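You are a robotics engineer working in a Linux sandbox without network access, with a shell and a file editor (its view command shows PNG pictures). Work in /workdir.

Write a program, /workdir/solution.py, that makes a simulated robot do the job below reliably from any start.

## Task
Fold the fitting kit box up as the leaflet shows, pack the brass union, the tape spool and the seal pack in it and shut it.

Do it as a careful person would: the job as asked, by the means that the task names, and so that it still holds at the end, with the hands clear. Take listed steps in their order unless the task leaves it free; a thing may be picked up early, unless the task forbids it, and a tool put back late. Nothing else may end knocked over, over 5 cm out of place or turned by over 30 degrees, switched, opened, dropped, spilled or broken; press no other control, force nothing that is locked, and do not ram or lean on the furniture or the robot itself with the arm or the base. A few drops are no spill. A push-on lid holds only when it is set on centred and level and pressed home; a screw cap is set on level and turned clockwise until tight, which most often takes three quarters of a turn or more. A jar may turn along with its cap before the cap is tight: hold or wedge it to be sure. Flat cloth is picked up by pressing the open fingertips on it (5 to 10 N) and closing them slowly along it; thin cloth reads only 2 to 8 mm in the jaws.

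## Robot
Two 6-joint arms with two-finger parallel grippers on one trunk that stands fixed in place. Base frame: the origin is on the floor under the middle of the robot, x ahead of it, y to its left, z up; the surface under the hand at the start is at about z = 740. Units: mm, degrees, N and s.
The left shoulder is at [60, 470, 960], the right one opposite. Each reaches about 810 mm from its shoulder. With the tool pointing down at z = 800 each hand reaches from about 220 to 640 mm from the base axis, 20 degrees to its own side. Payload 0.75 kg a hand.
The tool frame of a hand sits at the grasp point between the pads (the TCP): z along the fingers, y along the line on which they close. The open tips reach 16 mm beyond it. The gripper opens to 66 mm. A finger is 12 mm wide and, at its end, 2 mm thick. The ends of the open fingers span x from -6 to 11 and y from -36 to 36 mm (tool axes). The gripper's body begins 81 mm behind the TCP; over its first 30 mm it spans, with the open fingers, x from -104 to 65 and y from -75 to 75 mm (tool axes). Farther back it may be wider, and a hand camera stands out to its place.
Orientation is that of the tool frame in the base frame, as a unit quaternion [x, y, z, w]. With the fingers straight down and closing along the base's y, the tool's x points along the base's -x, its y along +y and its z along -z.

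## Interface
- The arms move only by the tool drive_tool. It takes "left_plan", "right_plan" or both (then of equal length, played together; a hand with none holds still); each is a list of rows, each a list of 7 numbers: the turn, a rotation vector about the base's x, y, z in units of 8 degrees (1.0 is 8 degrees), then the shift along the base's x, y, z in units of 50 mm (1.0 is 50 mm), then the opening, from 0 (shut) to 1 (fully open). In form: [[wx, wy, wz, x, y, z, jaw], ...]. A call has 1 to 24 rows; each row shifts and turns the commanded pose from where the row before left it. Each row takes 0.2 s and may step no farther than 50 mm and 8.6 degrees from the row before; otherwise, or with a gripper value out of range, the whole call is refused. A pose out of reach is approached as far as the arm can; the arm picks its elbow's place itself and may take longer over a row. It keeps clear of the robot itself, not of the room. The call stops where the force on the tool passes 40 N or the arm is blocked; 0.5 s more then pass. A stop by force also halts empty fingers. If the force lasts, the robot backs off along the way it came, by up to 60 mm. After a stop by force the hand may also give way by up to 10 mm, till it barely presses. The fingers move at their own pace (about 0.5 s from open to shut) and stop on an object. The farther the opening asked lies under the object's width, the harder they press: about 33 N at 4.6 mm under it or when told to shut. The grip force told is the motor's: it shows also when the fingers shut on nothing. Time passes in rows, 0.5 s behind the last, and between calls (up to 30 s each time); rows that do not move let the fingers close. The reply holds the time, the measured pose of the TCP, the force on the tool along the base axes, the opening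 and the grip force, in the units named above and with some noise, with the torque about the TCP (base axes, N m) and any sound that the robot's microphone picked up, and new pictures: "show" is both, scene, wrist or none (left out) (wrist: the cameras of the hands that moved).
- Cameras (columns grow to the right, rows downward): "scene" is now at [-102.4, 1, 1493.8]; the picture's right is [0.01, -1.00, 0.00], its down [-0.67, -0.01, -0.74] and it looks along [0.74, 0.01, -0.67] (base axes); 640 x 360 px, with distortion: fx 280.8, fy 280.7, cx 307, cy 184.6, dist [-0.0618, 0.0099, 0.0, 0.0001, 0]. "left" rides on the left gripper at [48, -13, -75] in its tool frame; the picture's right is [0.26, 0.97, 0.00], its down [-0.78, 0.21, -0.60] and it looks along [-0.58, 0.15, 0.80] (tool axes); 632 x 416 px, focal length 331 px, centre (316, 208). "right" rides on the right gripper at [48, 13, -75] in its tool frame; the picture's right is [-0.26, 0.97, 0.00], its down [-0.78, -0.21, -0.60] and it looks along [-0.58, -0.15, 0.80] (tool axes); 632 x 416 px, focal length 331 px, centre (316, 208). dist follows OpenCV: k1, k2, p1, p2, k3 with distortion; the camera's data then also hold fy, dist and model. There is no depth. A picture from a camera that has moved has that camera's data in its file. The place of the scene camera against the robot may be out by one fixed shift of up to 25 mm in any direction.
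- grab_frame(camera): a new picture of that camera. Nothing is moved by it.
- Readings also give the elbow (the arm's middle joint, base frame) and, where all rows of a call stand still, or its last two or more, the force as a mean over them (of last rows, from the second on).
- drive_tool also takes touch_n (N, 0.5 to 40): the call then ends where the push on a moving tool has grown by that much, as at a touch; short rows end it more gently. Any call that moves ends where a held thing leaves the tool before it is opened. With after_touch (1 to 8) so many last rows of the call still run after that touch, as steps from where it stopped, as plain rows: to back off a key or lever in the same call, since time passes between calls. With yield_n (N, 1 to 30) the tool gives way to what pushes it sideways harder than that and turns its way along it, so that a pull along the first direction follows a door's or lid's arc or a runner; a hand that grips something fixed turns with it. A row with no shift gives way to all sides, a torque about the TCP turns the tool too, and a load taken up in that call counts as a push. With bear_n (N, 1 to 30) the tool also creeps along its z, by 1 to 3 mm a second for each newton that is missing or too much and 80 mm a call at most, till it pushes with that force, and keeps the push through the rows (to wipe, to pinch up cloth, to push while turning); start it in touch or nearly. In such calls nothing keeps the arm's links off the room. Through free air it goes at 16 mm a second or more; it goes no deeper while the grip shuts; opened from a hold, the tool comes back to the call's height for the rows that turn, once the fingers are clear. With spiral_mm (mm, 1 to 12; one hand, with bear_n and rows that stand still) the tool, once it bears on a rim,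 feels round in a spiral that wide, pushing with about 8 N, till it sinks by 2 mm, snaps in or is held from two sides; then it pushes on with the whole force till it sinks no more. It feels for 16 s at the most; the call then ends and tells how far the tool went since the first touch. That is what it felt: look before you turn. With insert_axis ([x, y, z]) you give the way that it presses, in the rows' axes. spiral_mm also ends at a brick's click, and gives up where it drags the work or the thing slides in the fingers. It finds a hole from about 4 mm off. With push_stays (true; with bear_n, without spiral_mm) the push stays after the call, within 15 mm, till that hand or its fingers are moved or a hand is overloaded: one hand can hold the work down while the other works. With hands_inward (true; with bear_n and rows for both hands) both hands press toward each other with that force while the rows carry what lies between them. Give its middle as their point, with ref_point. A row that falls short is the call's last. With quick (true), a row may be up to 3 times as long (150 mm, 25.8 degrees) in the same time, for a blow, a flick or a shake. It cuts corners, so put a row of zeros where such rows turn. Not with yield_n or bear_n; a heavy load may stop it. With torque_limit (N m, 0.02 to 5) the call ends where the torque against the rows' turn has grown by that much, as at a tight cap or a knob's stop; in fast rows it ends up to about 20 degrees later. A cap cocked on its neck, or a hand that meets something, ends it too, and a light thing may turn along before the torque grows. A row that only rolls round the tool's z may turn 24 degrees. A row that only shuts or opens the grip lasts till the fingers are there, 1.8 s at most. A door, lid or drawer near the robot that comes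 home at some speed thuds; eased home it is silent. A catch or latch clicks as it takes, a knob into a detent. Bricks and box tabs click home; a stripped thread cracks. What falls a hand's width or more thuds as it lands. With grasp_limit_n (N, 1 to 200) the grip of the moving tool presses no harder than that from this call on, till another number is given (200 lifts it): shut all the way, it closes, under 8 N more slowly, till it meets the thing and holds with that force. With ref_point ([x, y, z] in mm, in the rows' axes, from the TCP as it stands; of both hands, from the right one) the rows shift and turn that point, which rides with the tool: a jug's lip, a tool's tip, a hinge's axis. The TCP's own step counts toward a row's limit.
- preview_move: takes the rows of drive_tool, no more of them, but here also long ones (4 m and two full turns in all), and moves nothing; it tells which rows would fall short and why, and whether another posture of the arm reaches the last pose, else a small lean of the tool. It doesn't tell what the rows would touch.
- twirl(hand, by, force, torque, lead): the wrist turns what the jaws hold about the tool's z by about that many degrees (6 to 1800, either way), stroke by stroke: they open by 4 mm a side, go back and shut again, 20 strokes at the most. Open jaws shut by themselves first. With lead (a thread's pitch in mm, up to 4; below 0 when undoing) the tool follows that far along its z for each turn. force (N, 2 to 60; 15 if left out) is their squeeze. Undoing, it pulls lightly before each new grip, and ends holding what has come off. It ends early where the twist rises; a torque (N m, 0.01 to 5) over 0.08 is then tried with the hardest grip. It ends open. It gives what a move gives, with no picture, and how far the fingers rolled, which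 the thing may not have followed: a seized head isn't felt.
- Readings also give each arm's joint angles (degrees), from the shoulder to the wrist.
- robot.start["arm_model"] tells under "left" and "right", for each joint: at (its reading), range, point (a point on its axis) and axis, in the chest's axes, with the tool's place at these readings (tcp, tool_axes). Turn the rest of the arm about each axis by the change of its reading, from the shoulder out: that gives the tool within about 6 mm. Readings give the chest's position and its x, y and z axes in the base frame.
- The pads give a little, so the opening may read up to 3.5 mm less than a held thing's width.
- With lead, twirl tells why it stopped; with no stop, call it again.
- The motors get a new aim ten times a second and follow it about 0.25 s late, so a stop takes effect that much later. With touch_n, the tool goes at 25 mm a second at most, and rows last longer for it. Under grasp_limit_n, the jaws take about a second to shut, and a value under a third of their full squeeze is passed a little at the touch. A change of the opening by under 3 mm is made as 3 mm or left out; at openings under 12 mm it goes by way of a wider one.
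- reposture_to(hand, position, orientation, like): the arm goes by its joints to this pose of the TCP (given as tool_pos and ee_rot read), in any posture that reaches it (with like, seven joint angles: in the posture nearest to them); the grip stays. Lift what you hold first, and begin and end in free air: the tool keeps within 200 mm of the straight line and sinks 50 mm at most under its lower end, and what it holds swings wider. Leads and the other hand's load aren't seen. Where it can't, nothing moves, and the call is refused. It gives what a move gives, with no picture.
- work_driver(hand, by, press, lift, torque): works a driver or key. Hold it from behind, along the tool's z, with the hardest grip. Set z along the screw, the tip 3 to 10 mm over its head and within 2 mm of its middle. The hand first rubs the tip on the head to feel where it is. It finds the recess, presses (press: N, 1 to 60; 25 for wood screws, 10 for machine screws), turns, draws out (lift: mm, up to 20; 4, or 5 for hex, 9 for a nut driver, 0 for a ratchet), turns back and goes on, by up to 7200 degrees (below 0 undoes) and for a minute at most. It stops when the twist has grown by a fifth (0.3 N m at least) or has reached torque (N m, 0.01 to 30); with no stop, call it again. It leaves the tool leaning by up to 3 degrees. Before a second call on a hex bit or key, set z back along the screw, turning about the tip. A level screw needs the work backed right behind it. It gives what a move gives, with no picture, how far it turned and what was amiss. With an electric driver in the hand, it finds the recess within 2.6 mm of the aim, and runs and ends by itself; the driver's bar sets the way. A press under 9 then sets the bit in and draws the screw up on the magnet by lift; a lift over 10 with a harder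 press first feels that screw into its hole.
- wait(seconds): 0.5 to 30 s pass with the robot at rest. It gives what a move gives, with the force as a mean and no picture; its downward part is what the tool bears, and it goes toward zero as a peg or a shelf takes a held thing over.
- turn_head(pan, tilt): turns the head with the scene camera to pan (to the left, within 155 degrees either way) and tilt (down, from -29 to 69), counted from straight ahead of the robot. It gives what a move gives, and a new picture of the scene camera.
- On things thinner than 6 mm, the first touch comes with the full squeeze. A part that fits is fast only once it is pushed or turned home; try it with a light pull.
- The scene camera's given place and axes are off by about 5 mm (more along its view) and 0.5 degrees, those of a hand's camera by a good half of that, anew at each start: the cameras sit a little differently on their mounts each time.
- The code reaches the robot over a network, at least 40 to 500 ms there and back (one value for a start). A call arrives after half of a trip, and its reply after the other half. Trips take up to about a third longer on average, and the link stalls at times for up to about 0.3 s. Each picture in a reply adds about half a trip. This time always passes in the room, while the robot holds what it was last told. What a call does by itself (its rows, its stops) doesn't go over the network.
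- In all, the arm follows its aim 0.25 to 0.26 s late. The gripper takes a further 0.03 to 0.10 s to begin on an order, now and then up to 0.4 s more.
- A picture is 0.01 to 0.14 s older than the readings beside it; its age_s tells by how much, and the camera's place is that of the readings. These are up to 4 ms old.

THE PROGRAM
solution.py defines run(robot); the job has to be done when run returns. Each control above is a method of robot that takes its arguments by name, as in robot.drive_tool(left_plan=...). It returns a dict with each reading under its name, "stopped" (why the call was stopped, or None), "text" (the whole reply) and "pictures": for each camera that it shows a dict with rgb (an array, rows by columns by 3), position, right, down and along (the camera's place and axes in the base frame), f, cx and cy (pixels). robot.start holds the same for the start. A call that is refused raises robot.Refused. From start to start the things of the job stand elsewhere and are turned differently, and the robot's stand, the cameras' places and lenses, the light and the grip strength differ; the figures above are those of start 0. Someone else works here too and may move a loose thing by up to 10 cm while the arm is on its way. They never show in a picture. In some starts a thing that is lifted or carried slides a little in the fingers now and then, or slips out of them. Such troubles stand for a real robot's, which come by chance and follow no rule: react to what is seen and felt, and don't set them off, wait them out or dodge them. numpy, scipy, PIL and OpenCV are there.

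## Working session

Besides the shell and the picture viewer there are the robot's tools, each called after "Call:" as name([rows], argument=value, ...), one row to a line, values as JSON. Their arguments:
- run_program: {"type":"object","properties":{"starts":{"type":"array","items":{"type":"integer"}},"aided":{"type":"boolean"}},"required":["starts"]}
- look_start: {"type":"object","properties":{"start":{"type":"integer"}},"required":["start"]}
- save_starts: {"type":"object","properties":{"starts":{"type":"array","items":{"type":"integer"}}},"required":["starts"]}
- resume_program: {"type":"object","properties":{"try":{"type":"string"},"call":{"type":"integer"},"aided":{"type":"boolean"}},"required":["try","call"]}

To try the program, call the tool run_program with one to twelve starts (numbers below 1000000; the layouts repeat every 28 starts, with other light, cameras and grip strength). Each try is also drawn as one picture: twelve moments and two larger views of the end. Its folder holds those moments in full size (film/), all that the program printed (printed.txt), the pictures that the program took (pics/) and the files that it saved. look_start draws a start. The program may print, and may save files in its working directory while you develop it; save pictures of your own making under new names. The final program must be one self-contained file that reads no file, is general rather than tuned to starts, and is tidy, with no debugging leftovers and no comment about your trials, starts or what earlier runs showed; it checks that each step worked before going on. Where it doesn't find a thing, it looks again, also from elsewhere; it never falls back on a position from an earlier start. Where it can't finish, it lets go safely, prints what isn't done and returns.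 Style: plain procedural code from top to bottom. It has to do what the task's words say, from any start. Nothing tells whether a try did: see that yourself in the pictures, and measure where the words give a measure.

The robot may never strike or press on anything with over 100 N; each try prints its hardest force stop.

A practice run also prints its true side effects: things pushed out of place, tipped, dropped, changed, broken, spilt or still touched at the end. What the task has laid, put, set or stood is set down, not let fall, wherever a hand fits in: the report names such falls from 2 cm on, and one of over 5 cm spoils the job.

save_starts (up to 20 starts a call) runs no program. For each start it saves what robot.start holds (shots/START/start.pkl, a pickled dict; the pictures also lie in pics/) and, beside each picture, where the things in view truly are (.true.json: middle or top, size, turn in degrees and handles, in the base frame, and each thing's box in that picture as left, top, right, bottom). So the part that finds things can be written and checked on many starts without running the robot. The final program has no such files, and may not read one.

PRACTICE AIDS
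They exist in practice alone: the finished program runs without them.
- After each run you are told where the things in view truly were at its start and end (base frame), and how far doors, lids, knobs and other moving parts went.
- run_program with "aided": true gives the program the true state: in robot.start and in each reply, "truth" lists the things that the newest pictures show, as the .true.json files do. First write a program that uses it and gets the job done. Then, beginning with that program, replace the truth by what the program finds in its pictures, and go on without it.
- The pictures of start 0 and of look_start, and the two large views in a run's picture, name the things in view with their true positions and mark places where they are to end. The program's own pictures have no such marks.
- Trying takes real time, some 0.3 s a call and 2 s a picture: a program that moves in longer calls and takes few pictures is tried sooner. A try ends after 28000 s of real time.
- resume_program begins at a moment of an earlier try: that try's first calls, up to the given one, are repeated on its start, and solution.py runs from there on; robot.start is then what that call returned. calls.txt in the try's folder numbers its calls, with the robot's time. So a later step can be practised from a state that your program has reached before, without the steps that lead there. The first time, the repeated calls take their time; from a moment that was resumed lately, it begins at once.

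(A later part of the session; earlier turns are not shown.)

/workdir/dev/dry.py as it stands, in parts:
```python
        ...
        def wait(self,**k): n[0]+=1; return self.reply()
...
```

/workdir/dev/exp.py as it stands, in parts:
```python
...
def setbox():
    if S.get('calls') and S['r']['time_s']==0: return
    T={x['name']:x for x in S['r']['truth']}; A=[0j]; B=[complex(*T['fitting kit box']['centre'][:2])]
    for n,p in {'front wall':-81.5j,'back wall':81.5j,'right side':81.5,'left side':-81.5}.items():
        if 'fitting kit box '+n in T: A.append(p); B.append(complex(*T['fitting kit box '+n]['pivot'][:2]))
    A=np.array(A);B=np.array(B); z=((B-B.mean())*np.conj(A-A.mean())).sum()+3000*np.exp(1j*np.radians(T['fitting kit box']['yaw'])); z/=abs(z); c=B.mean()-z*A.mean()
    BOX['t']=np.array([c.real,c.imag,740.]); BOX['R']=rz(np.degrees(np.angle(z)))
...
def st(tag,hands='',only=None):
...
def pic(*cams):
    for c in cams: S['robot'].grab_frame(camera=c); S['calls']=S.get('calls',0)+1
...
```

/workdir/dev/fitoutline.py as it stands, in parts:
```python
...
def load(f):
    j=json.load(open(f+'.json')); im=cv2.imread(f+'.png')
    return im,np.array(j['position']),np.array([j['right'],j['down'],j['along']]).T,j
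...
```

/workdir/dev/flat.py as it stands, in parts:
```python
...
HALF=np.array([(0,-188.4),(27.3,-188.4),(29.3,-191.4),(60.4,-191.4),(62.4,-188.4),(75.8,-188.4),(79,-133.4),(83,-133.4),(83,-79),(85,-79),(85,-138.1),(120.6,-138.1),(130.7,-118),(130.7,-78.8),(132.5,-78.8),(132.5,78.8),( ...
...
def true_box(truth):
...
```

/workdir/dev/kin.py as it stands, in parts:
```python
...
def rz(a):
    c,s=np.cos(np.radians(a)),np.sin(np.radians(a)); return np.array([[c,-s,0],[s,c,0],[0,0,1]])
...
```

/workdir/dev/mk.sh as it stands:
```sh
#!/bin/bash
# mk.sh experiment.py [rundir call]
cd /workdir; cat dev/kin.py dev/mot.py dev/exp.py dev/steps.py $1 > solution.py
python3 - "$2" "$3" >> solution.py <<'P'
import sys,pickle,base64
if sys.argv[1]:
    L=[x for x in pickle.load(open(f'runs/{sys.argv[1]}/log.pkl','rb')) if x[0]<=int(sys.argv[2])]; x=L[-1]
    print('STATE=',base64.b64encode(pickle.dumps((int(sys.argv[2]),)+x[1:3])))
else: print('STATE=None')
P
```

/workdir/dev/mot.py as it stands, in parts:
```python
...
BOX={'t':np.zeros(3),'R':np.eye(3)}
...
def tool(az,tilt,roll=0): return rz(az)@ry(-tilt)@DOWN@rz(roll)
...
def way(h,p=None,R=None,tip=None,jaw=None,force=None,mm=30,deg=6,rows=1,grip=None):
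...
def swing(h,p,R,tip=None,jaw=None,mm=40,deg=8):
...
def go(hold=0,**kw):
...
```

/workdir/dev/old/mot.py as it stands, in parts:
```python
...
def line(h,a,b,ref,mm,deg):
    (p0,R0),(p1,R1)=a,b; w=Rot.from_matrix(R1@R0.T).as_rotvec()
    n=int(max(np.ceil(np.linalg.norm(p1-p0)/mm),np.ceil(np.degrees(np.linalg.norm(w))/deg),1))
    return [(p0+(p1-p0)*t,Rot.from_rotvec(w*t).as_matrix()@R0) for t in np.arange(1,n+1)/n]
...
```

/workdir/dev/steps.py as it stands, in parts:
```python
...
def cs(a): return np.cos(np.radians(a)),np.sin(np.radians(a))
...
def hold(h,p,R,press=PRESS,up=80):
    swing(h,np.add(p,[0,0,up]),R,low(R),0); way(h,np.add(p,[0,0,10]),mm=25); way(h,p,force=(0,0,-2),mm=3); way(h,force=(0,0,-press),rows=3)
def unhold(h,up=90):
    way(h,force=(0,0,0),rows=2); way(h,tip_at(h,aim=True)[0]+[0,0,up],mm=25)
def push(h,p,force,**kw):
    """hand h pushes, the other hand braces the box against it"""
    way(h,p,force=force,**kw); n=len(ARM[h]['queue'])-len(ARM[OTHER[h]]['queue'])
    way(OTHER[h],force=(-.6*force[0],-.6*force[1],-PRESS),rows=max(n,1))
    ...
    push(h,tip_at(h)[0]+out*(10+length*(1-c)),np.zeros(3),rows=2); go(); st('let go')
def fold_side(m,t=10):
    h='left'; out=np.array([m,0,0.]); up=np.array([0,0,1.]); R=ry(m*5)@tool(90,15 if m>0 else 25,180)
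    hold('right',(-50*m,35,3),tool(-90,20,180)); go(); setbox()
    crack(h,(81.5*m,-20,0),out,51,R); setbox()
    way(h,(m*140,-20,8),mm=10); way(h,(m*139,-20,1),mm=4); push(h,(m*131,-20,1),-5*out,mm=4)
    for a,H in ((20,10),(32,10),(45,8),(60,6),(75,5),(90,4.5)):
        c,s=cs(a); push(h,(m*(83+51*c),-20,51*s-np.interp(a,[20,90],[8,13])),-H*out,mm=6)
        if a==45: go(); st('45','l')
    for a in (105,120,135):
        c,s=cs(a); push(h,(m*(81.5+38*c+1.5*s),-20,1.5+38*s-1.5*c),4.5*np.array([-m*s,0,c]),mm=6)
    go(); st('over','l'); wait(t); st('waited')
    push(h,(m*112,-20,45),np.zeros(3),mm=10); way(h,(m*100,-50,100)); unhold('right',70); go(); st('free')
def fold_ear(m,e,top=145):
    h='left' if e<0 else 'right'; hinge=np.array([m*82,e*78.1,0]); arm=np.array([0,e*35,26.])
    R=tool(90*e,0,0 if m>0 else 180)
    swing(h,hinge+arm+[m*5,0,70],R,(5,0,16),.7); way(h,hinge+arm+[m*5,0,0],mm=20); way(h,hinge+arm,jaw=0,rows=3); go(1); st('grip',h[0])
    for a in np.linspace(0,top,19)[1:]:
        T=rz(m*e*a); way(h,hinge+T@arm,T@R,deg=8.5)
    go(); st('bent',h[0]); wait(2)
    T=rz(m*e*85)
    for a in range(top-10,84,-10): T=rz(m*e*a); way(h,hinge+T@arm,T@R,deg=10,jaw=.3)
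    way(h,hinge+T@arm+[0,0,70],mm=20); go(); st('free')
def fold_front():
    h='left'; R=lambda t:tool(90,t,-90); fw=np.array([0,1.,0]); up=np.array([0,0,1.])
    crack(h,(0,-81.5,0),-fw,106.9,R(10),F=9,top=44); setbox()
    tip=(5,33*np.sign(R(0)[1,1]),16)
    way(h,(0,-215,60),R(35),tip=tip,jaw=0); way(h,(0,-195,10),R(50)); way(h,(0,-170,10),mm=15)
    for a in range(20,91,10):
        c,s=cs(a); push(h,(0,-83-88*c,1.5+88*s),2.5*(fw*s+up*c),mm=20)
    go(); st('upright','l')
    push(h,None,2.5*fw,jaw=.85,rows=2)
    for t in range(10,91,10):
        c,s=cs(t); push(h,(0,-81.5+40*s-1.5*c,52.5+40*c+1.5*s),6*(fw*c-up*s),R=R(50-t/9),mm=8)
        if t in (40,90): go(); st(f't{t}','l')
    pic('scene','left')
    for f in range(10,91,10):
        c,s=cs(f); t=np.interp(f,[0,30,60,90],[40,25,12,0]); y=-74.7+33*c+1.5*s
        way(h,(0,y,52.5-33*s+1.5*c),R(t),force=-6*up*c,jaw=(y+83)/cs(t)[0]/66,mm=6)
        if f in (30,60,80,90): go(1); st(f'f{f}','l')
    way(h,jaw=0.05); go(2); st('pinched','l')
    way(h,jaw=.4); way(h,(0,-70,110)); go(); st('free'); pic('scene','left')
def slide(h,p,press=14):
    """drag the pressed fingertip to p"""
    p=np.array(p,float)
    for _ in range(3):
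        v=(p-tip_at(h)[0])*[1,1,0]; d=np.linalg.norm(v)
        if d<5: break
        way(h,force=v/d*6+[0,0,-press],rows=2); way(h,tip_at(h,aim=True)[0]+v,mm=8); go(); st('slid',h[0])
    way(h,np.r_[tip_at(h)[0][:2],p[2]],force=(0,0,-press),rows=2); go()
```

View /workdir/tmp/a.png

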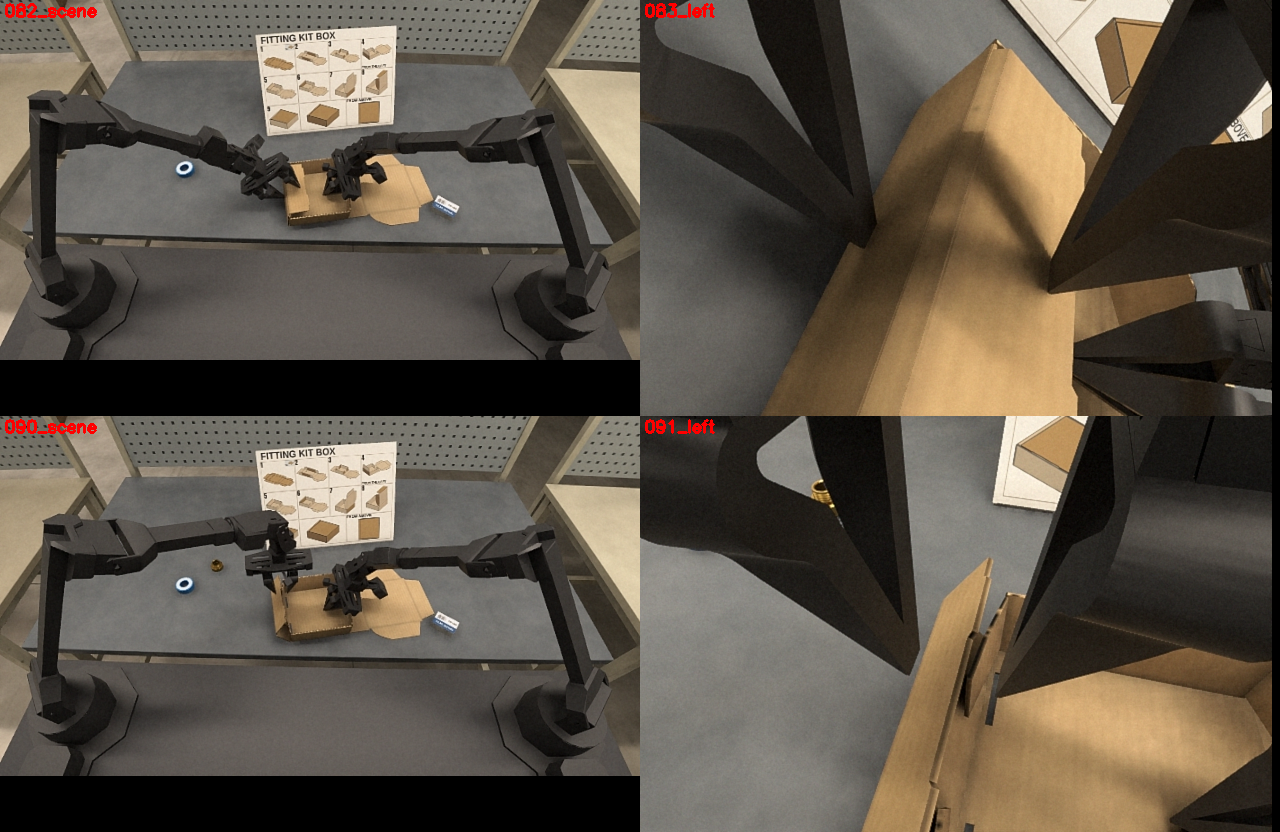

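```bash
cd /workdir; grep -H -E "(rs|ls)=1[4-6][0-9]" runs/01*/printed.txt | cut -c1-220 | head -20; grep -A3 -E "(rs|ls)=16[0-9]" runs/01*/printed.txt | cut -c1-220 | head
```

```text
runs/019_start13/printed.txt:#49 a160 l:[ 41.8 -21.1 24.7] e[-5 -1 9] r[0 1 1] F[10 -14 23] g7 box[0 -2 1] 0 t0 rs=149 rfe=-32 rbe=-32
runs/019_start13/printed.txt:#51 a170 l:[ 47.8 -22. 14.3] e[3 -2 5] r[-0 -1 0] F[12 -15 23] g0 box[0 -2 1] 0 t0 rs=161 rfe=-78 rbe=-78
runs/019_start13/printed.txt:#53 a180 l:[ 48.5 -22.3 15.6] e[0 0 0] r[0 0 0] F[2 -3 5] g0 box[-1 -2 1] 0 t0 rs=159 rfe=-76 rbe=-76
runs/019_start13/printed.txt:#58 held l:[ 48.2 -20.7 16.7] e[-0 1 1] r[0 0 0] F[1 -1 4] g0 box[-2 -0 1] 0 t0 rs=157 rfe=-70 rbe=-70
runs/019_start13/printed.txt:#51 a170 l:[ 47.8 -22. 14.3] e[3 -2 5] r[-0 -1 0] F[12 -15 23] g0 box[0 -2 1] 0 t0 rs=161 rfe=-78 rbe=-78
runs/019_start13/printed.txt-#52 back l:[118. -22. 31.7] e[0 -2 -1] r[-0 -0 0] F[-0 2 3] g0 box[0 -2 1] 0 t0 rs=88 rfe=-38 rbe=-38
runs/019_start13/printed.txt-STOP stopped in row 23 (left hand): the force on the tool passed its limit at 40 N (the readings are from after the stop); the commanded pose is now the measured one
runs/019_start13/printed.txt-#53 a180 l:[ 48.5 -22.3 15.6] e[0 0 0] r[0 0 0] F[2 -3 5] g0 box[-1 -2 1] 0 t0 rs=159 rfe=-76 rbe=-76
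```

```bash
cd /workdir; cat tmp/plat.py | head -30; cat > tmp/lay.py <<'E'
import sys,json,pickle,numpy as np,cv2
exec(open('dev/kin.py').read()); exec(open('dev/flat.py').read())
ims=[]
for n in range(28):
    T=[]
    for c in ('scene','left','right'):
        T+=json.load(open(f'shots/{n}/pics/000_{c}.true.json'))['things']
    t,R=true_box(T); D={x['name']:x for x in T}; yaw=np.degrees(np.arctan2(R[1,0],R[0,0]))%360
    print(n,t[:2].round(),round(yaw),*[(k[:1]+k[-1],D[k]['centre'][:2]) for k in ('brass union','tape spool','seal pack') if k in D])
    im=np.full((230,400,3),255,'u1'); px=lambda p:np.c_[200-np.atleast_2d(p)[:,1]/3,260-np.atleast_2d(p)[:,0]/3].astype('i4')
    O=np.vstack([HALF,HALF[::-1]*[-1,1]])
    cv2.fillPoly(im,[px(O@R[:2,:2].T+t[:2])],(150,200,230))
    s=-1 if 90<yaw<270 else 1
    cv2.polylines(im,[px(O*s+[390,0])],True,(0,0,255))
    for k,c in (('brass union',(0,150,200)),('tape spool',(200,0,0)),('seal pack',(0,150,0))):
        if k in D: cv2.circle(im,tuple(map(int,px(D[k]['centre'][:2])[0])),int(D[k]['size'][0]/6),c,-1)
    cv2.line(im,(0,200),(400,200),(0,0,0)); cv2.putText(im,str(n),(5,20),0,.6,(0,0,0),2); cv2.rectangle(im,(0,0),(399,229),(99,99,99)); ims.append(im)
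cv2.imwrite('tmp/a.png',np.vstack([np.hstack(ims[i:i+4]) for i in range(0,28,4)]))
E
python3 tmp/lay.py
```

```text
import pickle,numpy as np,cv2,json,sys
def proj(p,P):
    c=(np.array(P,float)-p['position'])@np.array([p['right'],p['down'],p['along']]).T
    K=np.array([[p['f'],0,p['cx']],[0,p.get('fy',p['f']),p['cy']],[0,0,1]])
    return cv2.projectPoints(c.reshape(-1,1,3),np.zeros(3),np.zeros(3),K,np.array(p.get('dist',[0]*5),float))[0][:,0]
def ray(p,u):
    K=np.array([[p['f'],0,p['cx']],[0,p.get('fy',p['f']),p['cy']],[0,0,1]])
    x=cv2.undistortPoints(np.array(u,float).reshape(-1,1,2),K,np.array(p.get('dist',[0]*5),float))[:,0]
    return np.c_[x,np.ones(len(x))]@np.array([p['right'],p['down'],p['along']])
def rect(p,z,x=(100,800),y=(600,-600),s=1):
    X,Y=np.meshgrid(np.arange(x[1],x[0],-s),np.arange(y[0],y[1],-s),indexing='ij')
    u=proj(p,np.stack([X,Y,X*0+z],-1).reshape(-1,3)).reshape(*X.shape,2).astype('f4')-.5
    return cv2.remap(p['rgb'],u[...,0],u[...,1],cv2.INTER_CUBIC)
if __name__=='__main__':
    for s in range(0,28):
        p=pickle.load(open(f'shots/{s}/start.pkl','rb'))['pictures']['scene']
        out=[]
        for z,lo,hi in ((833,120,300),(740,220,340)):
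            im=rect(p,z,(lo,hi),(300,-300)).astype('f4').mean(2); g=np.median(np.diff(im,axis=0),axis=1)
            k=np.argsort(-abs(g)); best=[]
            for i in k:
                if all(abs(i-j)>7 for j in best): best.append(i)
                if len(best)==3: break
            out.append([(int(hi-i),int(g[i])) for i in best])
        print(s,out)
0 [427. 121.] 198 ('bn', [558.0, 373.0]) ('tl', [355.0, 453.0]) ('sk', [548.0, -279.0])
1 [391. 172.] 193 ('bn', [458.0, 434.0]) ('tl', [288.0, 491.0]) ('sk', [378.0, -278.0])
2 [462. 145.] 177 ('bn', [397.0, 356.0]) ('tl', [334.0, 432.0]) ('sk', [406.0, -334.0])
3 [397.  87.] 158 ('bn', [585.0, 289.0]) ('tl', [526.0, 367.0]) ('sk', [453.0, -349.0])
4 [398.  68.] 184 ('bn', [304.0, 326.0]) ('tl', [521.0, 303.0]) ('sk', [315.0, -339.0])
5 [487.  70.] 150 ('bn', [534.0, 309.0]) ('tl', [367.0, 380.0]) ('sk', [542.0, -339.0])
6 [352.  32.] 335 ('bn', [537.0, 477.0]) ('tl', [256.0, 415.0]) ('sk', [468.0, -232.0])
7 [367. 135.] 186 ('bn', [359.0, 409.0]) ('tl', [556.0, 307.0]) ('sk', [288.0, -223.0])
8 [484. 187.] 188 ('bn', [583.0, 369.0]) ('tl', [448.0, 462.0]) ('sk', [502.0, -245.0])
9 [426.  31.] 198 ('bn', [550.0, 282.0]) ('tl', [458.0, 366.0]) ('sk', [653.0, -314.0])
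10 [474. 144.] 179 ('bn', [611.0, 360.0]) ('tl', [436.0, 420.0]) ('sk', [439.0, -268.0])
11 [400. -36.] 334 ('bn', [524.0, 330.0]) ('tl', [330.0, 307.0]) ('sk', [425.0, -298.0])
12 [436.  48.] 193 ('bn', [517.0, 301.0]) ('tl', [355.0, 296.0]) ('sk', [507.0, -359.0])
13 [434.  18.] 192 ('bn', [547.0, 306.0]) ('tl', [466.0, 386.0]) ('sk', [347.0, -353.0])
14 [451.  -3.] 157 ('bn', [643.0, 214.0]) ('tl', [505.0, 273.0]) ('sk', [468.0, -439.0])
15 [401.  95.] 160 ('bn', [613.0, 299.0]) ('tl', [445.0, 389.0]) ('sk', [396.0, -283.0])
16 [375. 116.] 159 ('bn', [532.0, 298.0]) ('tl', [363.0, 408.0]) ('sk', [397.0, -334.0])
17 [456.  99.] 162 ('bn', [516.0, 366.0]) ('tl', [434.0, 344.0]) ('sk', [463.0, -337.0])
18 [443.  64.] 190 ('bn', [438.0, 319.0]) ('tl', [319.0, 321.0]) ('sk', [566.0, -357.0])
19 [449.  83.] 140 ('bn', [592.0, 338.0]) ('tl', [417.0, 389.0]) ('sk', [442.0, -318.0])
20 [478.  57.] 182 ('bn', [471.0, 266.0]) ('tl', [542.0, 311.0]) ('sk', [643.0, -386.0])
21 [444.  56.] 157 ('bn', [635.0, 219.0]) ('tl', [350.0, 292.0]) ('sk', [510.0, -378.0])
22 [421.  74.] 168 ('bn', [582.0, 278.0]) ('tl', [474.0, 316.0]) ('sk', [325.0, -431.0])
23 [440.  42.] 204 ('bn', [359.0, 323.0]) ('tl', [517.0, 305.0]) ('sk', [341.0, -443.0])
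24 [395.  72.] 185 ('bn', [505.0, 430.0]) ('tl', [321.0, 335.0]) ('sk', [501.0, -303.0])
25 [485.  13.] 168 ('bn', [369.0, 277.0]) ('tl', [674.0, 222.0]) ('sk', [389.0, -405.0])
26 [436. 149.] 183 ('bn', [541.0, 429.0]) ('tl', [402.0, 417.0]) ('sk', [376.0, -369.0])
27 [436. 106.] 195 ('bn', [448.0, 377.0]) ('tl', [586.0, 318.0]) ('sk', [526.0, -326.0])
```

View /workdir/tmp/a.png

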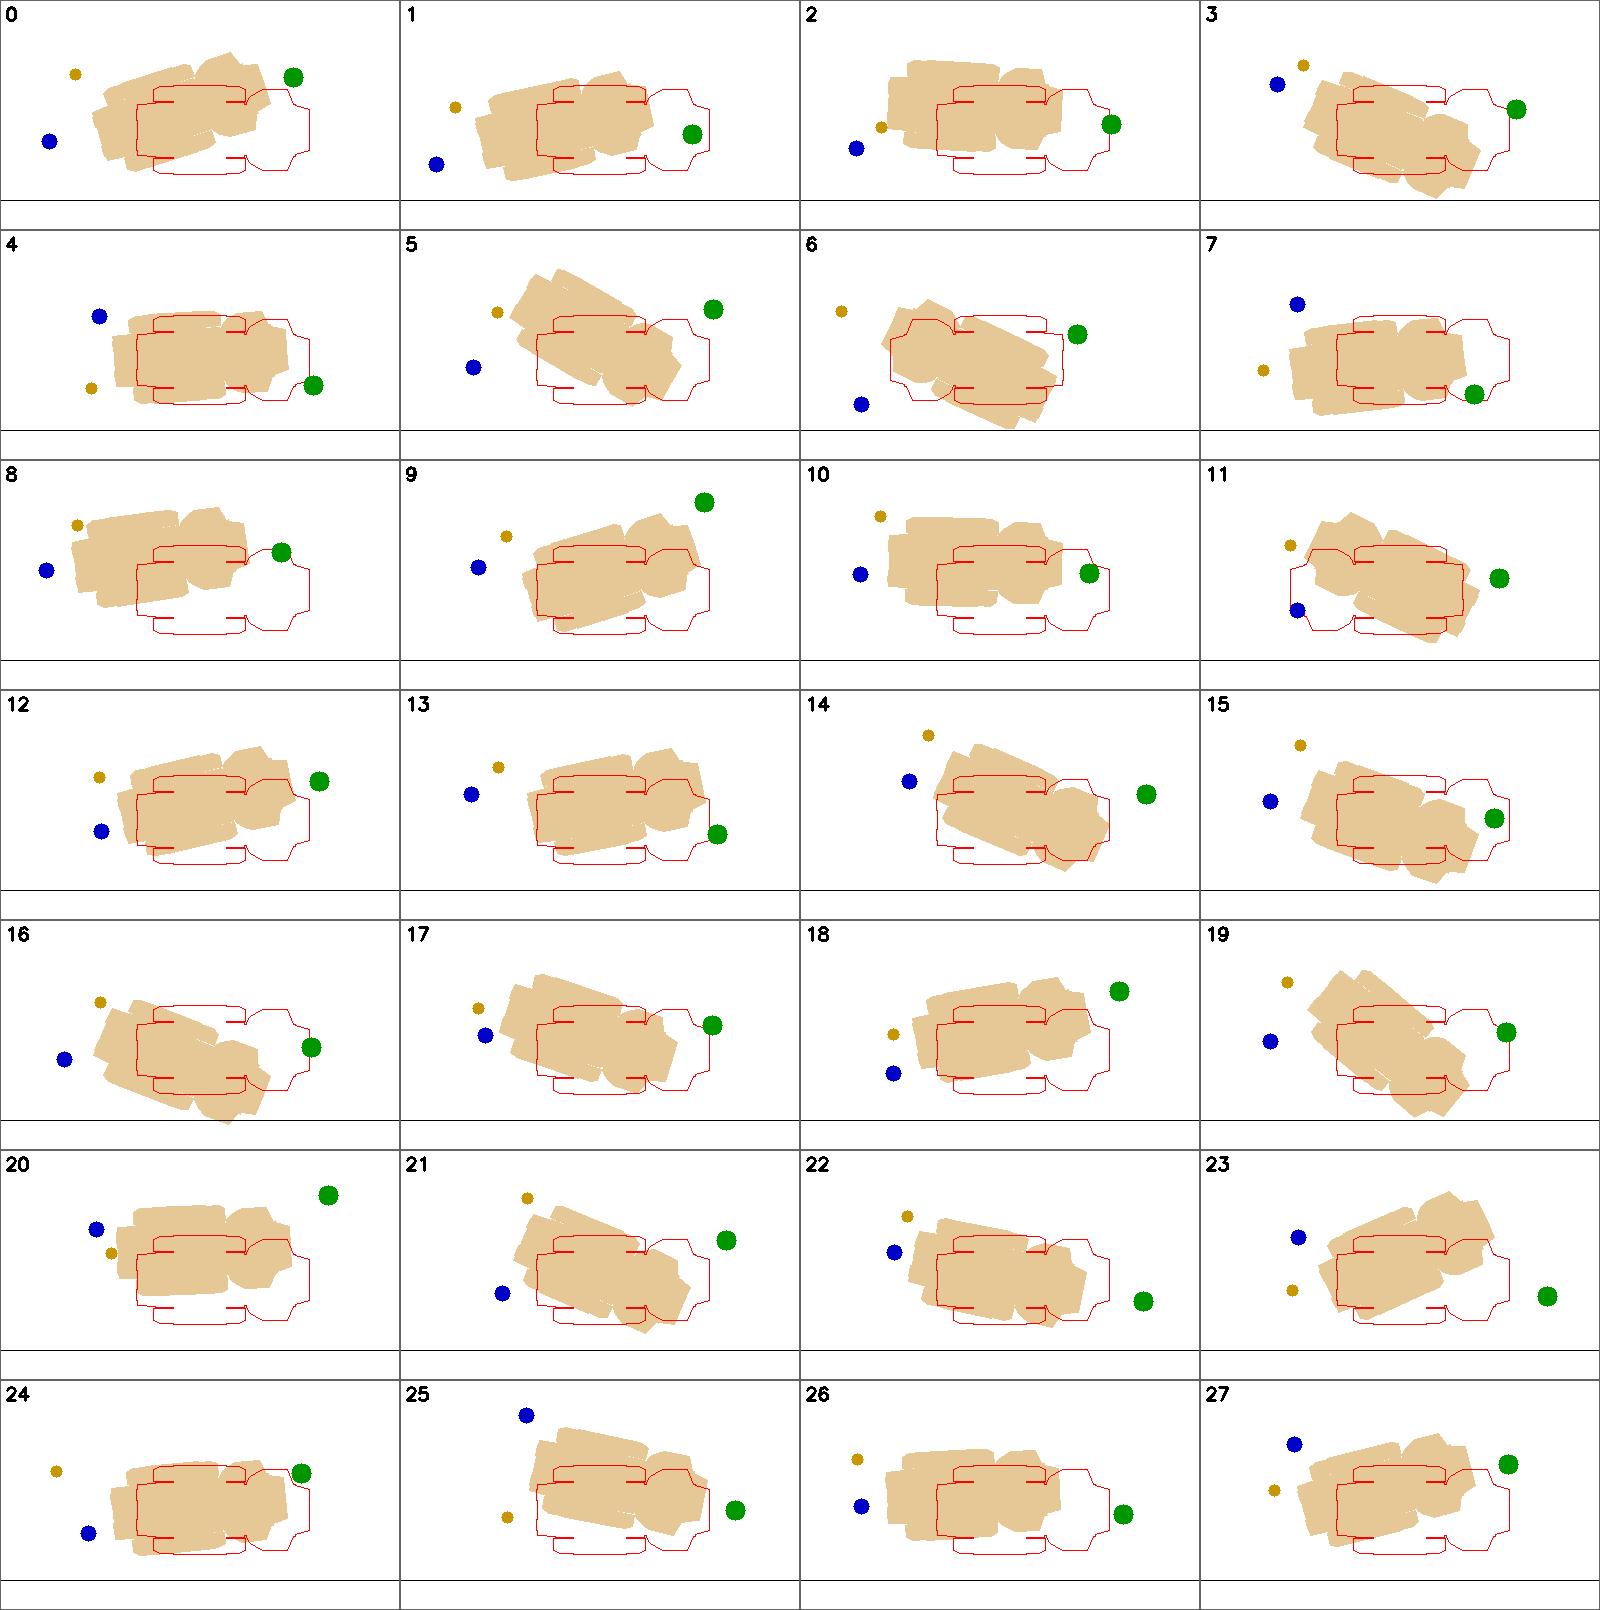

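```bash
cd /workdir; python3 - <<'E'
s=open('dev/steps.py').read()
s=s.replace("def fold_side(m,t=10):","def fold_side(m,t=8,top=150,F=12):")
s=s.replace("""    go(); st('over','l'); wait(t); st('waited')""","""    c,s=cs(top); push(h,(m*(81.5+38*c+1.5*s),-20,1.5+38*s-1.5*c),F*np.array([-m*s,0,c]),rows=3)
    go(); st('over','l'); wait(t); st('waited')""")
open('dev/steps.py','w').write(s)
E
cat > dev/e10.py <<'E'
def main():
    setbox()
    swing('right',(0,220,120),tool(-90,20,180)); hold('left',(0,-40,3),tool(100,20,180),press=14); go()
    slide('left',BOX['R'].T@([392,10,740]-BOX['t'])+[0,-40,3]); unhold('left'); go(); setbox()
    swing('right',(0,120,120),tool(-90,20,180)); swing('left',(0,-120,120),tool(90,15,180)); go()
    fold_side(1,8,150,12)
    swing('left',(-60,-80,110),tool(90,25,180)); swing('right',(0,70,90),tool(-90,20,180)); go()
    fold_side(-1,8,150,16)
    hold('right',(0,110,3),tool(-90,20,180)); go(); setbox()
    fold_ear(1,-1); setbox(); fold_ear(-1,-1)
    unhold('right',110); hold('left',(0,-110,3),tool(90,20,180),up=110); go(); setbox()
    fold_ear(1,1); setbox(); fold_ear(-1,1); pic('scene')
    unhold('left',110); hold('right',(0,30,3),tool(-90,27,180),up=110); go(); setbox(); st('held')
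    fold_front()
E
dev/mk.sh dev/e10.py 020_start13 3
```

```text
(no output)
```

Call:
resume_program(try="020_start13", call=3, aided=true)

```text
start 13: the program ran to its end; ended at 209 s after 64 calls; force stops 0; side effects: kit box is still touched; picture: runs/028_start13/film.png
truly, at the start (base frame, mm): fitting kit box middle [434.0, 18.0, 741.0], turned -168.0 degrees; brass union middle [547.0, 306.0, 752.0], turned -64.0 degrees; fitting kit box inside top [435.0, 16.0, 743.0], turned -168.0 degrees; tape spool middle [466.0, 386.0, 749.0], turned 74.0 degrees; seal pack middle [347.0, -353.0, 751.0], turned 55.0 degrees; fitting kit box right back ear middle [351.0, -109.0, 741.0], turned to 0.0 degrees (shut 90.0, open 0.0); fitting kit box right front ear middle [308.0, 101.0, 741.0], turned to -0.0 degrees (shut 90.0, open 0.0); fitting kit box right lid wing middle [383.0, -210.0, 741.0], turned to 0.0 degrees (shut 90.0, open 0.0); fitting kit box inner wall middle [401.0, 179.0, 741.0], turned to -0.0 degrees (shut 90.0, open 0.0); fitting kit box wall top middle [407.0, 151.0, 741.0], turned to -0.0 degrees (shut 90.0, open 0.0); fitting kit box right side middle [329.0, -4.0, 741.0], turned to -0.0 degrees (shut 90.0, open 0.0); fitting kit box front wall middle [412.0, 123.0, 741.0], turned to -0.0 degrees (shut 90.0, open 0.0); fitting kit box back wall middle [456.0, -87.0, 741.0], turned to -0.0 degrees (shut 90.0, open 0.0); fitting kit box lid middle [477.0, -187.0, 741.0], turned to 0.0 degrees (shut 90.0, open 0.0); fitting kit box left front ear middle [517.0, 145.0, 741.0], turned to -0.0 degrees (shut 90.0, open 0.0); fitting kit box lid flap middle [497.0, -283.0, 741.0], turned to 0.0 degrees (shut 90.0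, open 0.0)
truly, at the end (base frame, mm): fitting kit box middle [400.0, 15.0, 741.0], turned -174.0 degrees; brass union middle [547.0, 306.0, 752.0], turned -64.0 degrees; fitting kit box inside top [400.0, 14.0, 743.0], turned -174.0 degrees; tape spool middle [466.0, 386.0, 749.0], turned 74.0 degrees; seal pack middle [347.0, -353.0, 751.0], turned 55.0 degrees; fitting kit box back wall middle [411.0, -91.0, 742.0], turned to 0.3 degrees (shut 90.0, open 0.0); fitting kit box right back ear middle [352.0, -73.0, 770.0], turned to 81.1 degrees (shut 90.0, open 0.0); fitting kit box inner wall middle [386.0, 152.0, 802.0], turned to 1.3 degrees (shut 90.0, open 0.0); fitting kit box right side middle [316.0, 6.0, 767.0], turned to 82.4 degrees (shut 90.0, open 0.0); fitting kit box wall top middle [387.0, 136.0, 779.0], turned to 10.1 degrees (shut 90.0, open 0.0); fitting kit box left side middle [484.0, 24.0, 767.0], turned to 82.8 degrees (shut 90.0, open 0.0); fitting kit box front wall middle [389.0, 115.0, 759.0], turned to 43.2 degrees (shut 90.0, open 0.0); fitting kit box left front ear middle [447.0, 103.0, 770.0], turned to 81.6 degrees (shut 90.0, open 0.0); fitting kit box right front ear middle [336.0, 92.0, 771.0], turned to 81.4 degrees (shut 90.0, open 0.0); fitting kit box left back ear middle [513.0, -73.0, 764.0], turned to -40.7 degrees (shut 90.0, open 0.0); fitting kit box lid middle [422.0, -193.0, 742.0], turned to -0.3 degrees (shut 90.0, open 0.0)
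truly, parts that move: fitting kit box right back ear turns from 90 (shut) to 0 (open) degrees: 0 at the start, -68.7 to 145.1 on the way, 81.1 at the end; fitting kit box right front ear turns from 90 (shut) to 0 (open) degrees: -0 at the start, -68.8 to 145.3 on the way, 81.4 at the end; fitting kit box right lid wing turns from 90 (shut) to 0 (open) degrees: 0 at the start, 0 to 0.2 on the way, 0.2 at the end; fitting kit box inner wall turns from 90 (shut) to 0 (open) degrees: -0 at the start, -3.9 to 11.2 on the way, 1.3 at the end; fitting kit box wall top turns from 90 (shut) to 0 (open) degrees: -0 at the start, -0 to 25.1 on the way, 10.1 at the end; fitting kit box right side turns from 90 (shut) to 0 (open) degrees: -0 at the start, -0 to 157.9 on the way, 82.4 at the end; fitting kit box front wall turns from 90 (shut) to 0 (open) degrees: -0 at the start, -0.1 to 86.1 on the way, 43.2 at the end; fitting kit box back wall turns from 90 (shut) to 0 (open) degrees: -0 at the start, -0.9 to 0.4 on the way, 0.3 at the end
 1] 1 t0
#16 cracked l:[126.4 -20.8 23.4] e[-0 -1 -1] r[0 0 -0] F[17 -5 -3] g66 rs=27
#17 let go rs=8
#18 45 l:[123.4 -19.7 22. ] e[4 0 -4] r[-0 0 -1] F[11 -2 -5] g66 rs=34
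#19 over l:[ 50.8 -17.9 23.5] e[1 2 2] r[0 0 -1] F[12 -10 19] g66 rs=145 rfe=-21 rbe=-21
#20 waited rs=158 rfe=-69 rbe=-69
#21 free rs=93 rfe=-37 rbe=-37
#25 cracked l:[-126.5 -19. 24.4] e[-0 1 0] r[0 -0 0] F[-20 5 -5] g66 ls=28
#26 let go ls=9
#27 45 l:[-119.9 -18.9 26.2] e[-1 1 -0] r[0 -0 -0] F[-18 9 -3] g66 ls=40
#28 over l:[-52.6 -18.4 24.5] e[-3 2 3] r[1 -0 0] F[-14 5 18] g66 ls=143 lfe=-14 lbe=-14
#29 waited box[0 -2 1] 0 t0 rs=92 ls=160 lfe=-75 lbe=-75
#30 free box[0 -2 2] 0 t0 rs=92 lfe=-41 ls=94 lbe=-41
#32 grip l:[ 82. -112.7 24.6] e[0 0 -1] r[-0 0 -0] F[5 -7 3] g2 rfe=0 rs=89
#33 bent l:[ 61.6 -48.9 25.5] e[-0 1 -1] r[-0 -0 -0] F[5 -9 2] g2 rfe=145 rs=90
#35 free rfe=81 rs=86
#36 grip l:[ -86.2 -112.6 28.8] e[-4 0 3] r[0 0 -0] F[-7 7 3] g2 box[-3 -0 1] -0 t0 lfe=0 ls=90
#37 bent l:[-64.5 -48. 28.7] e[-3 1 3] r[0 0 -1] F[9 -12 4] g2 box[-3 -0 1] -0 t0 lfe=145
#39 free box[-3 -0 1] -0 t0 lfe=82 ls=83
#41 grip r:[ 81.6 114.4 23. ] e[-0 1 -3] r[0 0 0] F[8 7 4] g2 rbe=0 rs=89
#42 bent r:[61.4 51. 22.7] e[-0 2 -3] r[0 0 0] F[3 3 0] g2 rbe=145
#44 free rbe=81 rs=82
#45 grip r:[-83.5 116.3 21.4] e[-1 3 -5] r[0 -0 0] F[-16 -12 -5] g0 lbe=-42 ls=82
#46 bent r:[-64.5 52.9 25. ] e[-3 3 -1] r[0 1 0] F[15 14 2] g0
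#48 free box[0 0 3] -0 t1 bw=-1 ls=79
#51 held bw=0 ls=83 lbe=-41
#53 cracked l:[ 0. -143.8 79. ] e[0 15 5] r[2 1 -0] F[-1 -4 -5] g66 iw=11 wt=25 fw=34
#54 let go iw=-0 wt=8 fw=10
#55 upright l:[ -0.7 -80.2 87.2] e[-1 3 -2] r[1 0 -0] F[6 -7 3] g0 iw=6 wt=18 fw=83 lfe=88 rfe=88
#56 t40 l:[ 2.6 -54.9 76.1] e[3 2 -8] r[-0 -0 -1] F[5 -7 2] g56 wt=10 iw=1 fw=72 lfe=86 rfe=86
#57 t90 l:[ -1.4 -49.3 44.5] e[-1 -8 -10] r[-1 -0 0] F[10 -14 12] g57 fw=44 wt=21 lfe=82 iw=9 rfe=82
#60 f30 l:[ -3.7 -53.1 30.6] e[-4 -8 -7] r[-1 -1 0] F[7 -13 11] g42 box[-2 1 1] -1 t0 fw=59 wt=16 lfe=84 iw=6 rfe=83
#61 f60 l:[ -4.6 -61.9 22. ] e[-5 -5 -3] r[-1 -0 0] F[7 -14 10] g28 box[-2 1 1] -1 t0 fw=72 wt=11 lfe=86 iw=2 rfe=86
#62 f80 l:[ -4.4 -71. 18.8] e[-4 -3 -1] r[-0 -0 0] F[6 -12 6] g16 box[-2 1 1] -1 t0 fw=79 wt=8 lfe=88 iw=-0 rfe=88
#63 f90 l:[ -4.8 -76.5 17.9] e[-5 -3 -2] r[-0 -0 0] F[6 -11 2] g10 box[-2 1 1] -1 t0 fw=82 wt=7
#64 pinched l:[ -4.9 -80.1 18.1] e[-5 -7 -1] r[-1 -0 0] F[9 -17 6] g4 box[-2 1 1] -1 t0 fw=86 wt=2 lfe=89 iw=-4 rfe=89
#65 free box[-2 1 1] -1 t0 iw=2 wt=11 fw=68 lfe=86 rfe=86
```

```bash
cd /workdir; python3 - <<'E'
s=open('dev/steps.py').read()
a=s.index("    T=rz(m*e*85)"); b=s.index("def fold_front")
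s=s[:a]+'''    for a in np.linspace(top,80,8)[1:]: T=rz(m*e*a); way(h,hinge+T@arm,T@R,deg=10)
    way(h,jaw=.35,rows=2); way(h,hinge+T@arm+[0,0,70],mm=20); go(); st('free')
'''+s[b:]
a=s.index("    for a in range(20,91,10):"); b=s.index("def slide")
s=s[:a]+'''    for a in range(20,91,10):
        c,s=cs(a); push(h,(0,-83-82*c,1.5+82*s),2.5*(fw*s+up*c),mm=20)
    push(h,None,2.5*fw,jaw=.85,rows=7); go(); st('upright','l')
    for t in range(10,91,10):
        c,s=cs(t); r=np.interp(t,[0,40],[33,40]); push(h,(0,-81.5+r*s-1.5*c,52.5+r*c+1.5*s),6*(fw*c-up*s),R=R(50-t/9),mm=8)
        if t in (40,90): go(); st(f't{t}','l')
    wait(3)
    push(h,(0,-58,78),np.zeros(3),mm=8); go(); st('eased','l')
def roll_front():
    h='left'; R=lambda t:tool(90,t,-90); fw=np.array([0,1.,0]); up=np.array([0,0,1.])
    for f in range(0,91,10):
        c,s=cs(f); t=np.interp(f,[0,30,60,90],[40,25,12,0]); y=-74.7+33*c+1.5*s
        way(h,(0,y-2,52.5-33*s+1.5*c),R(t),force=-6*up*c-1.5*fw*c,jaw=(y+83)/cs(t)[0]/66,mm=6)
        if f in (0,10,30,60,80,90):
            r=go(1); st(f'f{f}','l')
            if r['stopped']: return
    way(h,jaw=0.05); go(2); st('pinched','l')
    way(h,jaw=.4); way(h,(0,-70,110)); go(); st('free'); pic('scene','left')
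'''+s[b:]
open('dev/steps.py','w').write(s)
E
cat > dev/e10.py <<'E'
def main():
    setbox()
    fold_side(1,8,142,7)
    swing('left',(-60,-80,110),tool(90,25,180)); swing('right',(0,70,90),tool(-90,20,180)); go()
    fold_side(-1,8,142,8.5)
    hold('right',(0,110,3),tool(-90,20,180)); go(); setbox()
    fold_ear(1,-1); setbox(); fold_ear(-1,-1)
    unhold('right',110); hold('left',(0,-110,3),tool(90,20,180),up=110); go(); setbox()
    fold_ear(1,1); setbox(); fold_ear(-1,1); pic('scene')
    unhold('left',110); hold('right',(0,30,3),tool(-90,27,180),up=110); go(); setbox(); st('held')
    fold_front(); roll_front()
E
head -8 runs/028_start13/printed.txt; head -16 runs/028_start13/calls.txt | tr '\n' ';'
```

```text
#8 slid l:[ 3.1 -32.3 3.5] e[-11 -5 1] r[-0 0 1] F[-2 -14 20] g0 box[4 8 1] 1 t0 wt=1
#9 slid l:[ 19. -24.8 3.3] e[-6 -2 0] r[-0 0 0] F[-9 4 9] g0 box[17 15 1] 1 t0
#10 slid l:[ 19.3 -24.9 3.1] e[-0 1 0] r[-0 0 -0] F[9 -1 16] g0 box[17 15 1] 1 t0
#16 cracked l:[126.4 -20.8 23.4] e[-0 -1 -1] r[0 0 -0] F[17 -5 -3] g66 rs=27
#17 let go rs=8
#18 45 l:[123.4 -19.7 22. ] e[4 0 -4] r[-0 0 -1] F[11 -2 -5] g66 rs=34
#19 over l:[ 50.8 -17.9 23.5] e[1 2 2] r[0 0 -1] F[12 -10 19] g66 rs=145 rfe=-21 rbe=-21
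#20 waited rs=158 rfe=-69 rbe=-69
1 4.9 s drive_tool;2 7.0 s drive_tool;3 8.9 s drive_tool;4 14.6 s drive_tool;5 20.4 s drive_tool;6 25.9 s drive_tool;7 29.7 s drive_tool;8 31.5 s drive_tool;9 33.1 s drive_tool;10 34.5 s drive_tool;11 35.7 s drive_tool;12 37.7 s drive_tool;13 39.1 s drive_tool;14 42.8 s drive_tool;15 46.3 s drive_tool;16 49.5 s drive_tool;
```

```bash
cd /workdir; dev/mk.sh dev/e10.py 028_start13 13
```

```text
(no output)
```

Call:
resume_program(try="028_start13", call=13, aided=true)

```text
start 13: the program ran to its end; ended at 223 s after 53 calls; force stops 0; side effects: kit box is still touched; kit box front is still touched; kit box inner is still touched; picture: runs/029_start13/film.png
truly, at the start (base frame, mm): fitting kit box middle [434.0, 18.0, 741.0], turned -168.0 degrees; brass union middle [547.0, 306.0, 752.0], turned -64.0 degrees; fitting kit box inside top [435.0, 16.0, 743.0], turned -168.0 degrees; tape spool middle [466.0, 386.0, 749.0], turned 74.0 degrees; seal pack middle [347.0, -353.0, 751.0], turned 55.0 degrees; fitting kit box right back ear middle [351.0, -109.0, 741.0], turned to 0.0 degrees (shut 90.0, open 0.0); fitting kit box right front ear middle [308.0, 101.0, 741.0], turned to -0.0 degrees (shut 90.0, open 0.0); fitting kit box right lid wing middle [383.0, -210.0, 741.0], turned to 0.0 degrees (shut 90.0, open 0.0); fitting kit box inner wall middle [401.0, 179.0, 741.0], turned to -0.0 degrees (shut 90.0, open 0.0); fitting kit box wall top middle [407.0, 151.0, 741.0], turned to -0.0 degrees (shut 90.0, open 0.0); fitting kit box right side middle [329.0, -4.0, 741.0], turned to -0.0 degrees (shut 90.0, open 0.0); fitting kit box front wall middle [412.0, 123.0, 741.0], turned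 to -0.0 degrees (shut 90.0, open 0.0); fitting kit box back wall middle [456.0, -87.0, 741.0], turned to -0.0 degrees (shut 90.0, open 0.0); fitting kit box lid middle [477.0, -187.0, 741.0], turned to 0.0 degrees (shut 90.0, open 0.0); fitting kit box left front ear middle [517.0, 145.0, 741.0], turned to -0.0 degrees (shut 90.0, open 0.0); fitting kit box lid flap middle [497.0, -283.0, 741.0], turned to 0.0 degrees (shut 90.0, open 0.0)
truly, at the end (base frame, mm): fitting kit box middle [391.0, 9.0, 741.0], turned -176.0 degrees; brass union middle [547.0, 306.0, 752.0], turned -64.0 degrees; fitting kit box inside top [392.0, 8.0, 743.0], turned -176.0 degrees; tape spool middle [466.0, 386.0, 749.0], turned 74.0 degrees; seal pack middle [340.0, -361.0, 751.0], turned 58.0 degrees; fitting kit box inner wall middle [387.0, 74.0, 775.0], turned to 99.5 degrees (shut 90.0, open 0.0); fitting kit box front wall middle [386.0, 91.0, 767.0], turned to 88.6 degrees (shut 90.0, open 0.0); fitting kit box wall top middle [386.0, 89.0, 795.0], turned to 51.2 degrees (shut 90.0, open 0.0); fitting kit box left front ear middle [440.0, 92.0, 769.0], turned to 89.4 degrees (shut 90.0, open 0.0); fitting kit box right front ear middle [332.0, 84.0, 769.0], turned to 89.4 degrees (shut 90.0, open 0.0); fitting kit box right back ear middle [342.0, -77.0, 769.0], turned to 81.6 degrees (shut 90.0, open 0.0); fitting kit box back wall middle [399.0, -98.0, 742.0], turned to 0.2 degrees (shut 90.0, open 0.0); fitting kit box left back ear middle [452.0, -69.0, 769.0], turned to 80.9 degrees (shut 90.0, open 0.0); fitting kit box right side middle [308.0, 3.0, 767.0], turned to 86.3 degrees (shut 90.0, open 0.0); fitting kit box left side middle [474.0, 15.0, 767.0], turned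 to 86.3 degrees (shut 90.0, open 0.0); fitting kit box lid middle [406.0, -199.0, 742.0], turned to -0.2 degrees (shut 90.0, open 0.0)
truly, parts that move: fitting kit box right back ear turns from 90 (shut) to 0 (open) degrees: 0 at the start, -14.1 to 145 on the way, 81.6 at the end; fitting kit box right front ear turns from 90 (shut) to 0 (open) degrees: -0 at the start, -14.2 to 145.4 on the way, 89.4 at the end; fitting kit box right lid wing turns from 90 (shut) to 0 (open) degrees: 0 at the start, 0 to 0.2 on the way, 0.2 at the end; fitting kit box inner wall turns from 90 (shut) to 0 (open) degrees: -0 at the start, -0 to 99.6 on the way, 99.5 at the end; fitting kit box wall top turns from 90 (shut) to 0 (open) degrees: -0 at the start, -0 to 55.3 on the way, 51.2 at the end; fitting kit box right side turns from 90 (shut) to 0 (open) degrees: -0 at the start, -0 to 141.4 on the way, 86.3 at the end; fitting kit box front wall turns from 90 (shut) to 0 (open) degrees: -0 at the start, -0.1 to 92.8 on the way, 88.6 at the end; fitting kit box back wall turns from 90 (shut) to 0 (open) degrees: -0 at the start, -0.7 to 0.4 on the way, 0.2 at the end
#17 cracked l:[ 75.3 -29.5 30.9] e[-51 -10 7] r[2 2 4] F[1 -2 -6] g66 box[-2 -3 1] -2 t0 rs=1 fw=1 rfe=1 lfe=1
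#18 let go box[-2 -3 1] -2 t0
#19 45 l:[128.4 -22.3 18.2] e[9 -2 -8] r[-1 -1 -1] F[12 -2 -8] g66 rs=21
#20 over l:[ 52.6 -17. 27.7] e[0 3 2] r[1 0 -0] F[9 -6 11] g66 rs=138 rfe=-6 fw=0 rbe=-6
#21 waited rs=141 rfe=-14 rbe=-14
#22 free rs=84 rfe=-1 rbe=-1
#26 cracked l:[-126. -20.9 24.5] e[1 -1 1] r[0 -1 0] F[-20 6 -4] g66 ls=28
#27 let go ls=8
#28 45 l:[-119.7 -20.3 25.2] e[-1 -0 -1] r[0 -0 0] F[-19 9 -3] g66 box[2 -2 1] 1 t0 ls=38
#29 over l:[-54.2 -19.4 27.2] e[-2 1 1] r[0 0 0] F[-12 8 5] g66 box[2 -2 1] 1 t0 ls=137 lfe=-4 lbe=-4
#30 waited box[1 -3 1] 1 t0 ls=139 lfe=-10 lbe=-10
#31 free box[1 -3 1] 1 t0 ls=82 lfe=-1 lbe=-1
#33 grip l:[ 81.9 -113.7 24. ] e[-0 -1 -2] r[-0 0 -0] F[6 -8 3] g2 rfe=1 rs=89
#34 bent l:[ 61.3 -47.8 25.4] e[-1 2 -1] r[0 -0 -0] F[3 -4 1] g2 rfe=145
#36 free rfe=82 rs=84
#37 grip l:[ -82.9 -113.1 27.7] e[-1 -0 2] r[0 -0 -0] F[-9 8 1] g2 ls=88
#38 bent l:[-60.8 -49.4 27.8] e[1 0 2] r[-0 -0 -1] F[13 -14 4] g2 lfe=144 ls=90
#40 free lfe=82 ls=82
#43 grip r:[ 81.3 114.6 24.7] e[-1 1 -1] r[0 0 0] F[6 5 3] g2 rbe=0 rs=89
#44 bent r:[61.5 51.4 23.7] e[-0 2 -2] r[-0 -0 0] F[7 9 2] g2 rbe=145
#46 free rbe=82 rs=84
#47 grip r:[-83.6 114.3 28.4] e[-2 1 2] r[-0 0 0] F[-12 -9 0] g2 ls=90
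#48 bent r:[-61.5 47.8 28.2] e[0 -2 2] r[-0 1 1] F[12 11 2] g2 lbe=143 wt=1
#50 free lbe=81 ls=83
#53 held
#55 cracked l:[ 2. -144.6 80.7] e[2 14 6] r[2 1 -1] F[-0 -4 -5] g66 iw=11 wt=20 fw=38
#56 let go iw=0 wt=6 fw=12
#58 upright l:[ 2.3 -79.6 83.9] e[2 3 0] r[0 -0 -1] F[-0 0 4] g56 wt=12 iw=4 fw=87 lfe=89 rfe=89 rs=82 ls=81
#59 t40 l:[ 4.2 -57.1 79.3] e[4 -0 -5] r[-0 -0 -0] F[6 -9 5] g56 wt=28 iw=12 fw=93 lfe=107 rfe=108
#60 t90 l:[ 0.5 -41.3 56.9] e[1 0 3] r[0 0 -0] F[8 -11 15] g57 wt=38 iw=51 lfe=105
#62 eased l:[ -0. -58.1 76.6] e[-0 -0 -1] r[0 -0 0] F[-5 5 -4] g56 wt=33 iw=35 fw=81 lfe=88 rfe=88 rs=83 ls=82
#63 f0 l:[ -0.2 -45.8 49.3] e[-0 -2 -5] r[-0 0 -0] F[5 -4 7] g54 wt=50 fw=88 iw=57 lfe=96 rfe=95 rs=84 ls=84
#64 f10 l:[ -0.5 -47. 42.2] e[-1 -3 -6] r[-0 -0 0] F[4 -5 6] g51 wt=55 iw=63 lfe=91 rfe=91
#65 f30 l:[ -0.2 -50. 34.2] e[-0 -3 -3] r[-0 -0 -0] F[4 -5 6] g42 wt=54 iw=78 lfe=89 rfe=89 rs=85 ls=85
STOP stopped in row 4 (left hand): the held thing left the tool; the commanded pose is now the measured one
#66 f60 l:[ 0.2 -57.4 25.3] e[0 0 0] r[0 0 0] F[0 -0 1] g27 iw=100 fw=89 wt=51 rs=86 ls=86
```

```bash
cd /workdir; cat > dev/e11.py <<'E'
def main():
    h='left'; R=lambda t:tool(90,t,-90); fw=np.array([0,1.,0]); up=np.array([0,0,1.])
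    for f in range(60,91,10):
        c,s=cs(f); t=np.interp(f,[0,30,60,90],[40,25,12,0]); y=-74.7+33*c+1.5*s
        way(h,(0,y,52.5-33*s+1.5*c),R(t),force=-6*up*c,jaw=(y+83)/cs(t)[0]/66,mm=6)
        r=go(1); st(f'f{f}','l')
    way(h,jaw=0.05); go(2); st('pinched','l')
    for z in (14,8):
        way(h,(0,-76,z),force=(0,0,-5 if z>10 else -12),rows=2); go(1); st('down','l')
    way(h,jaw=.2,force=(0,0,0),rows=3); go(1); st('open','l')
    way(h,jaw=.5,rows=3); go(1); st('open','l'); pic('left')
E
dev/mk.sh dev/e11.py 029_start13 66
```

```text
(no output)
```

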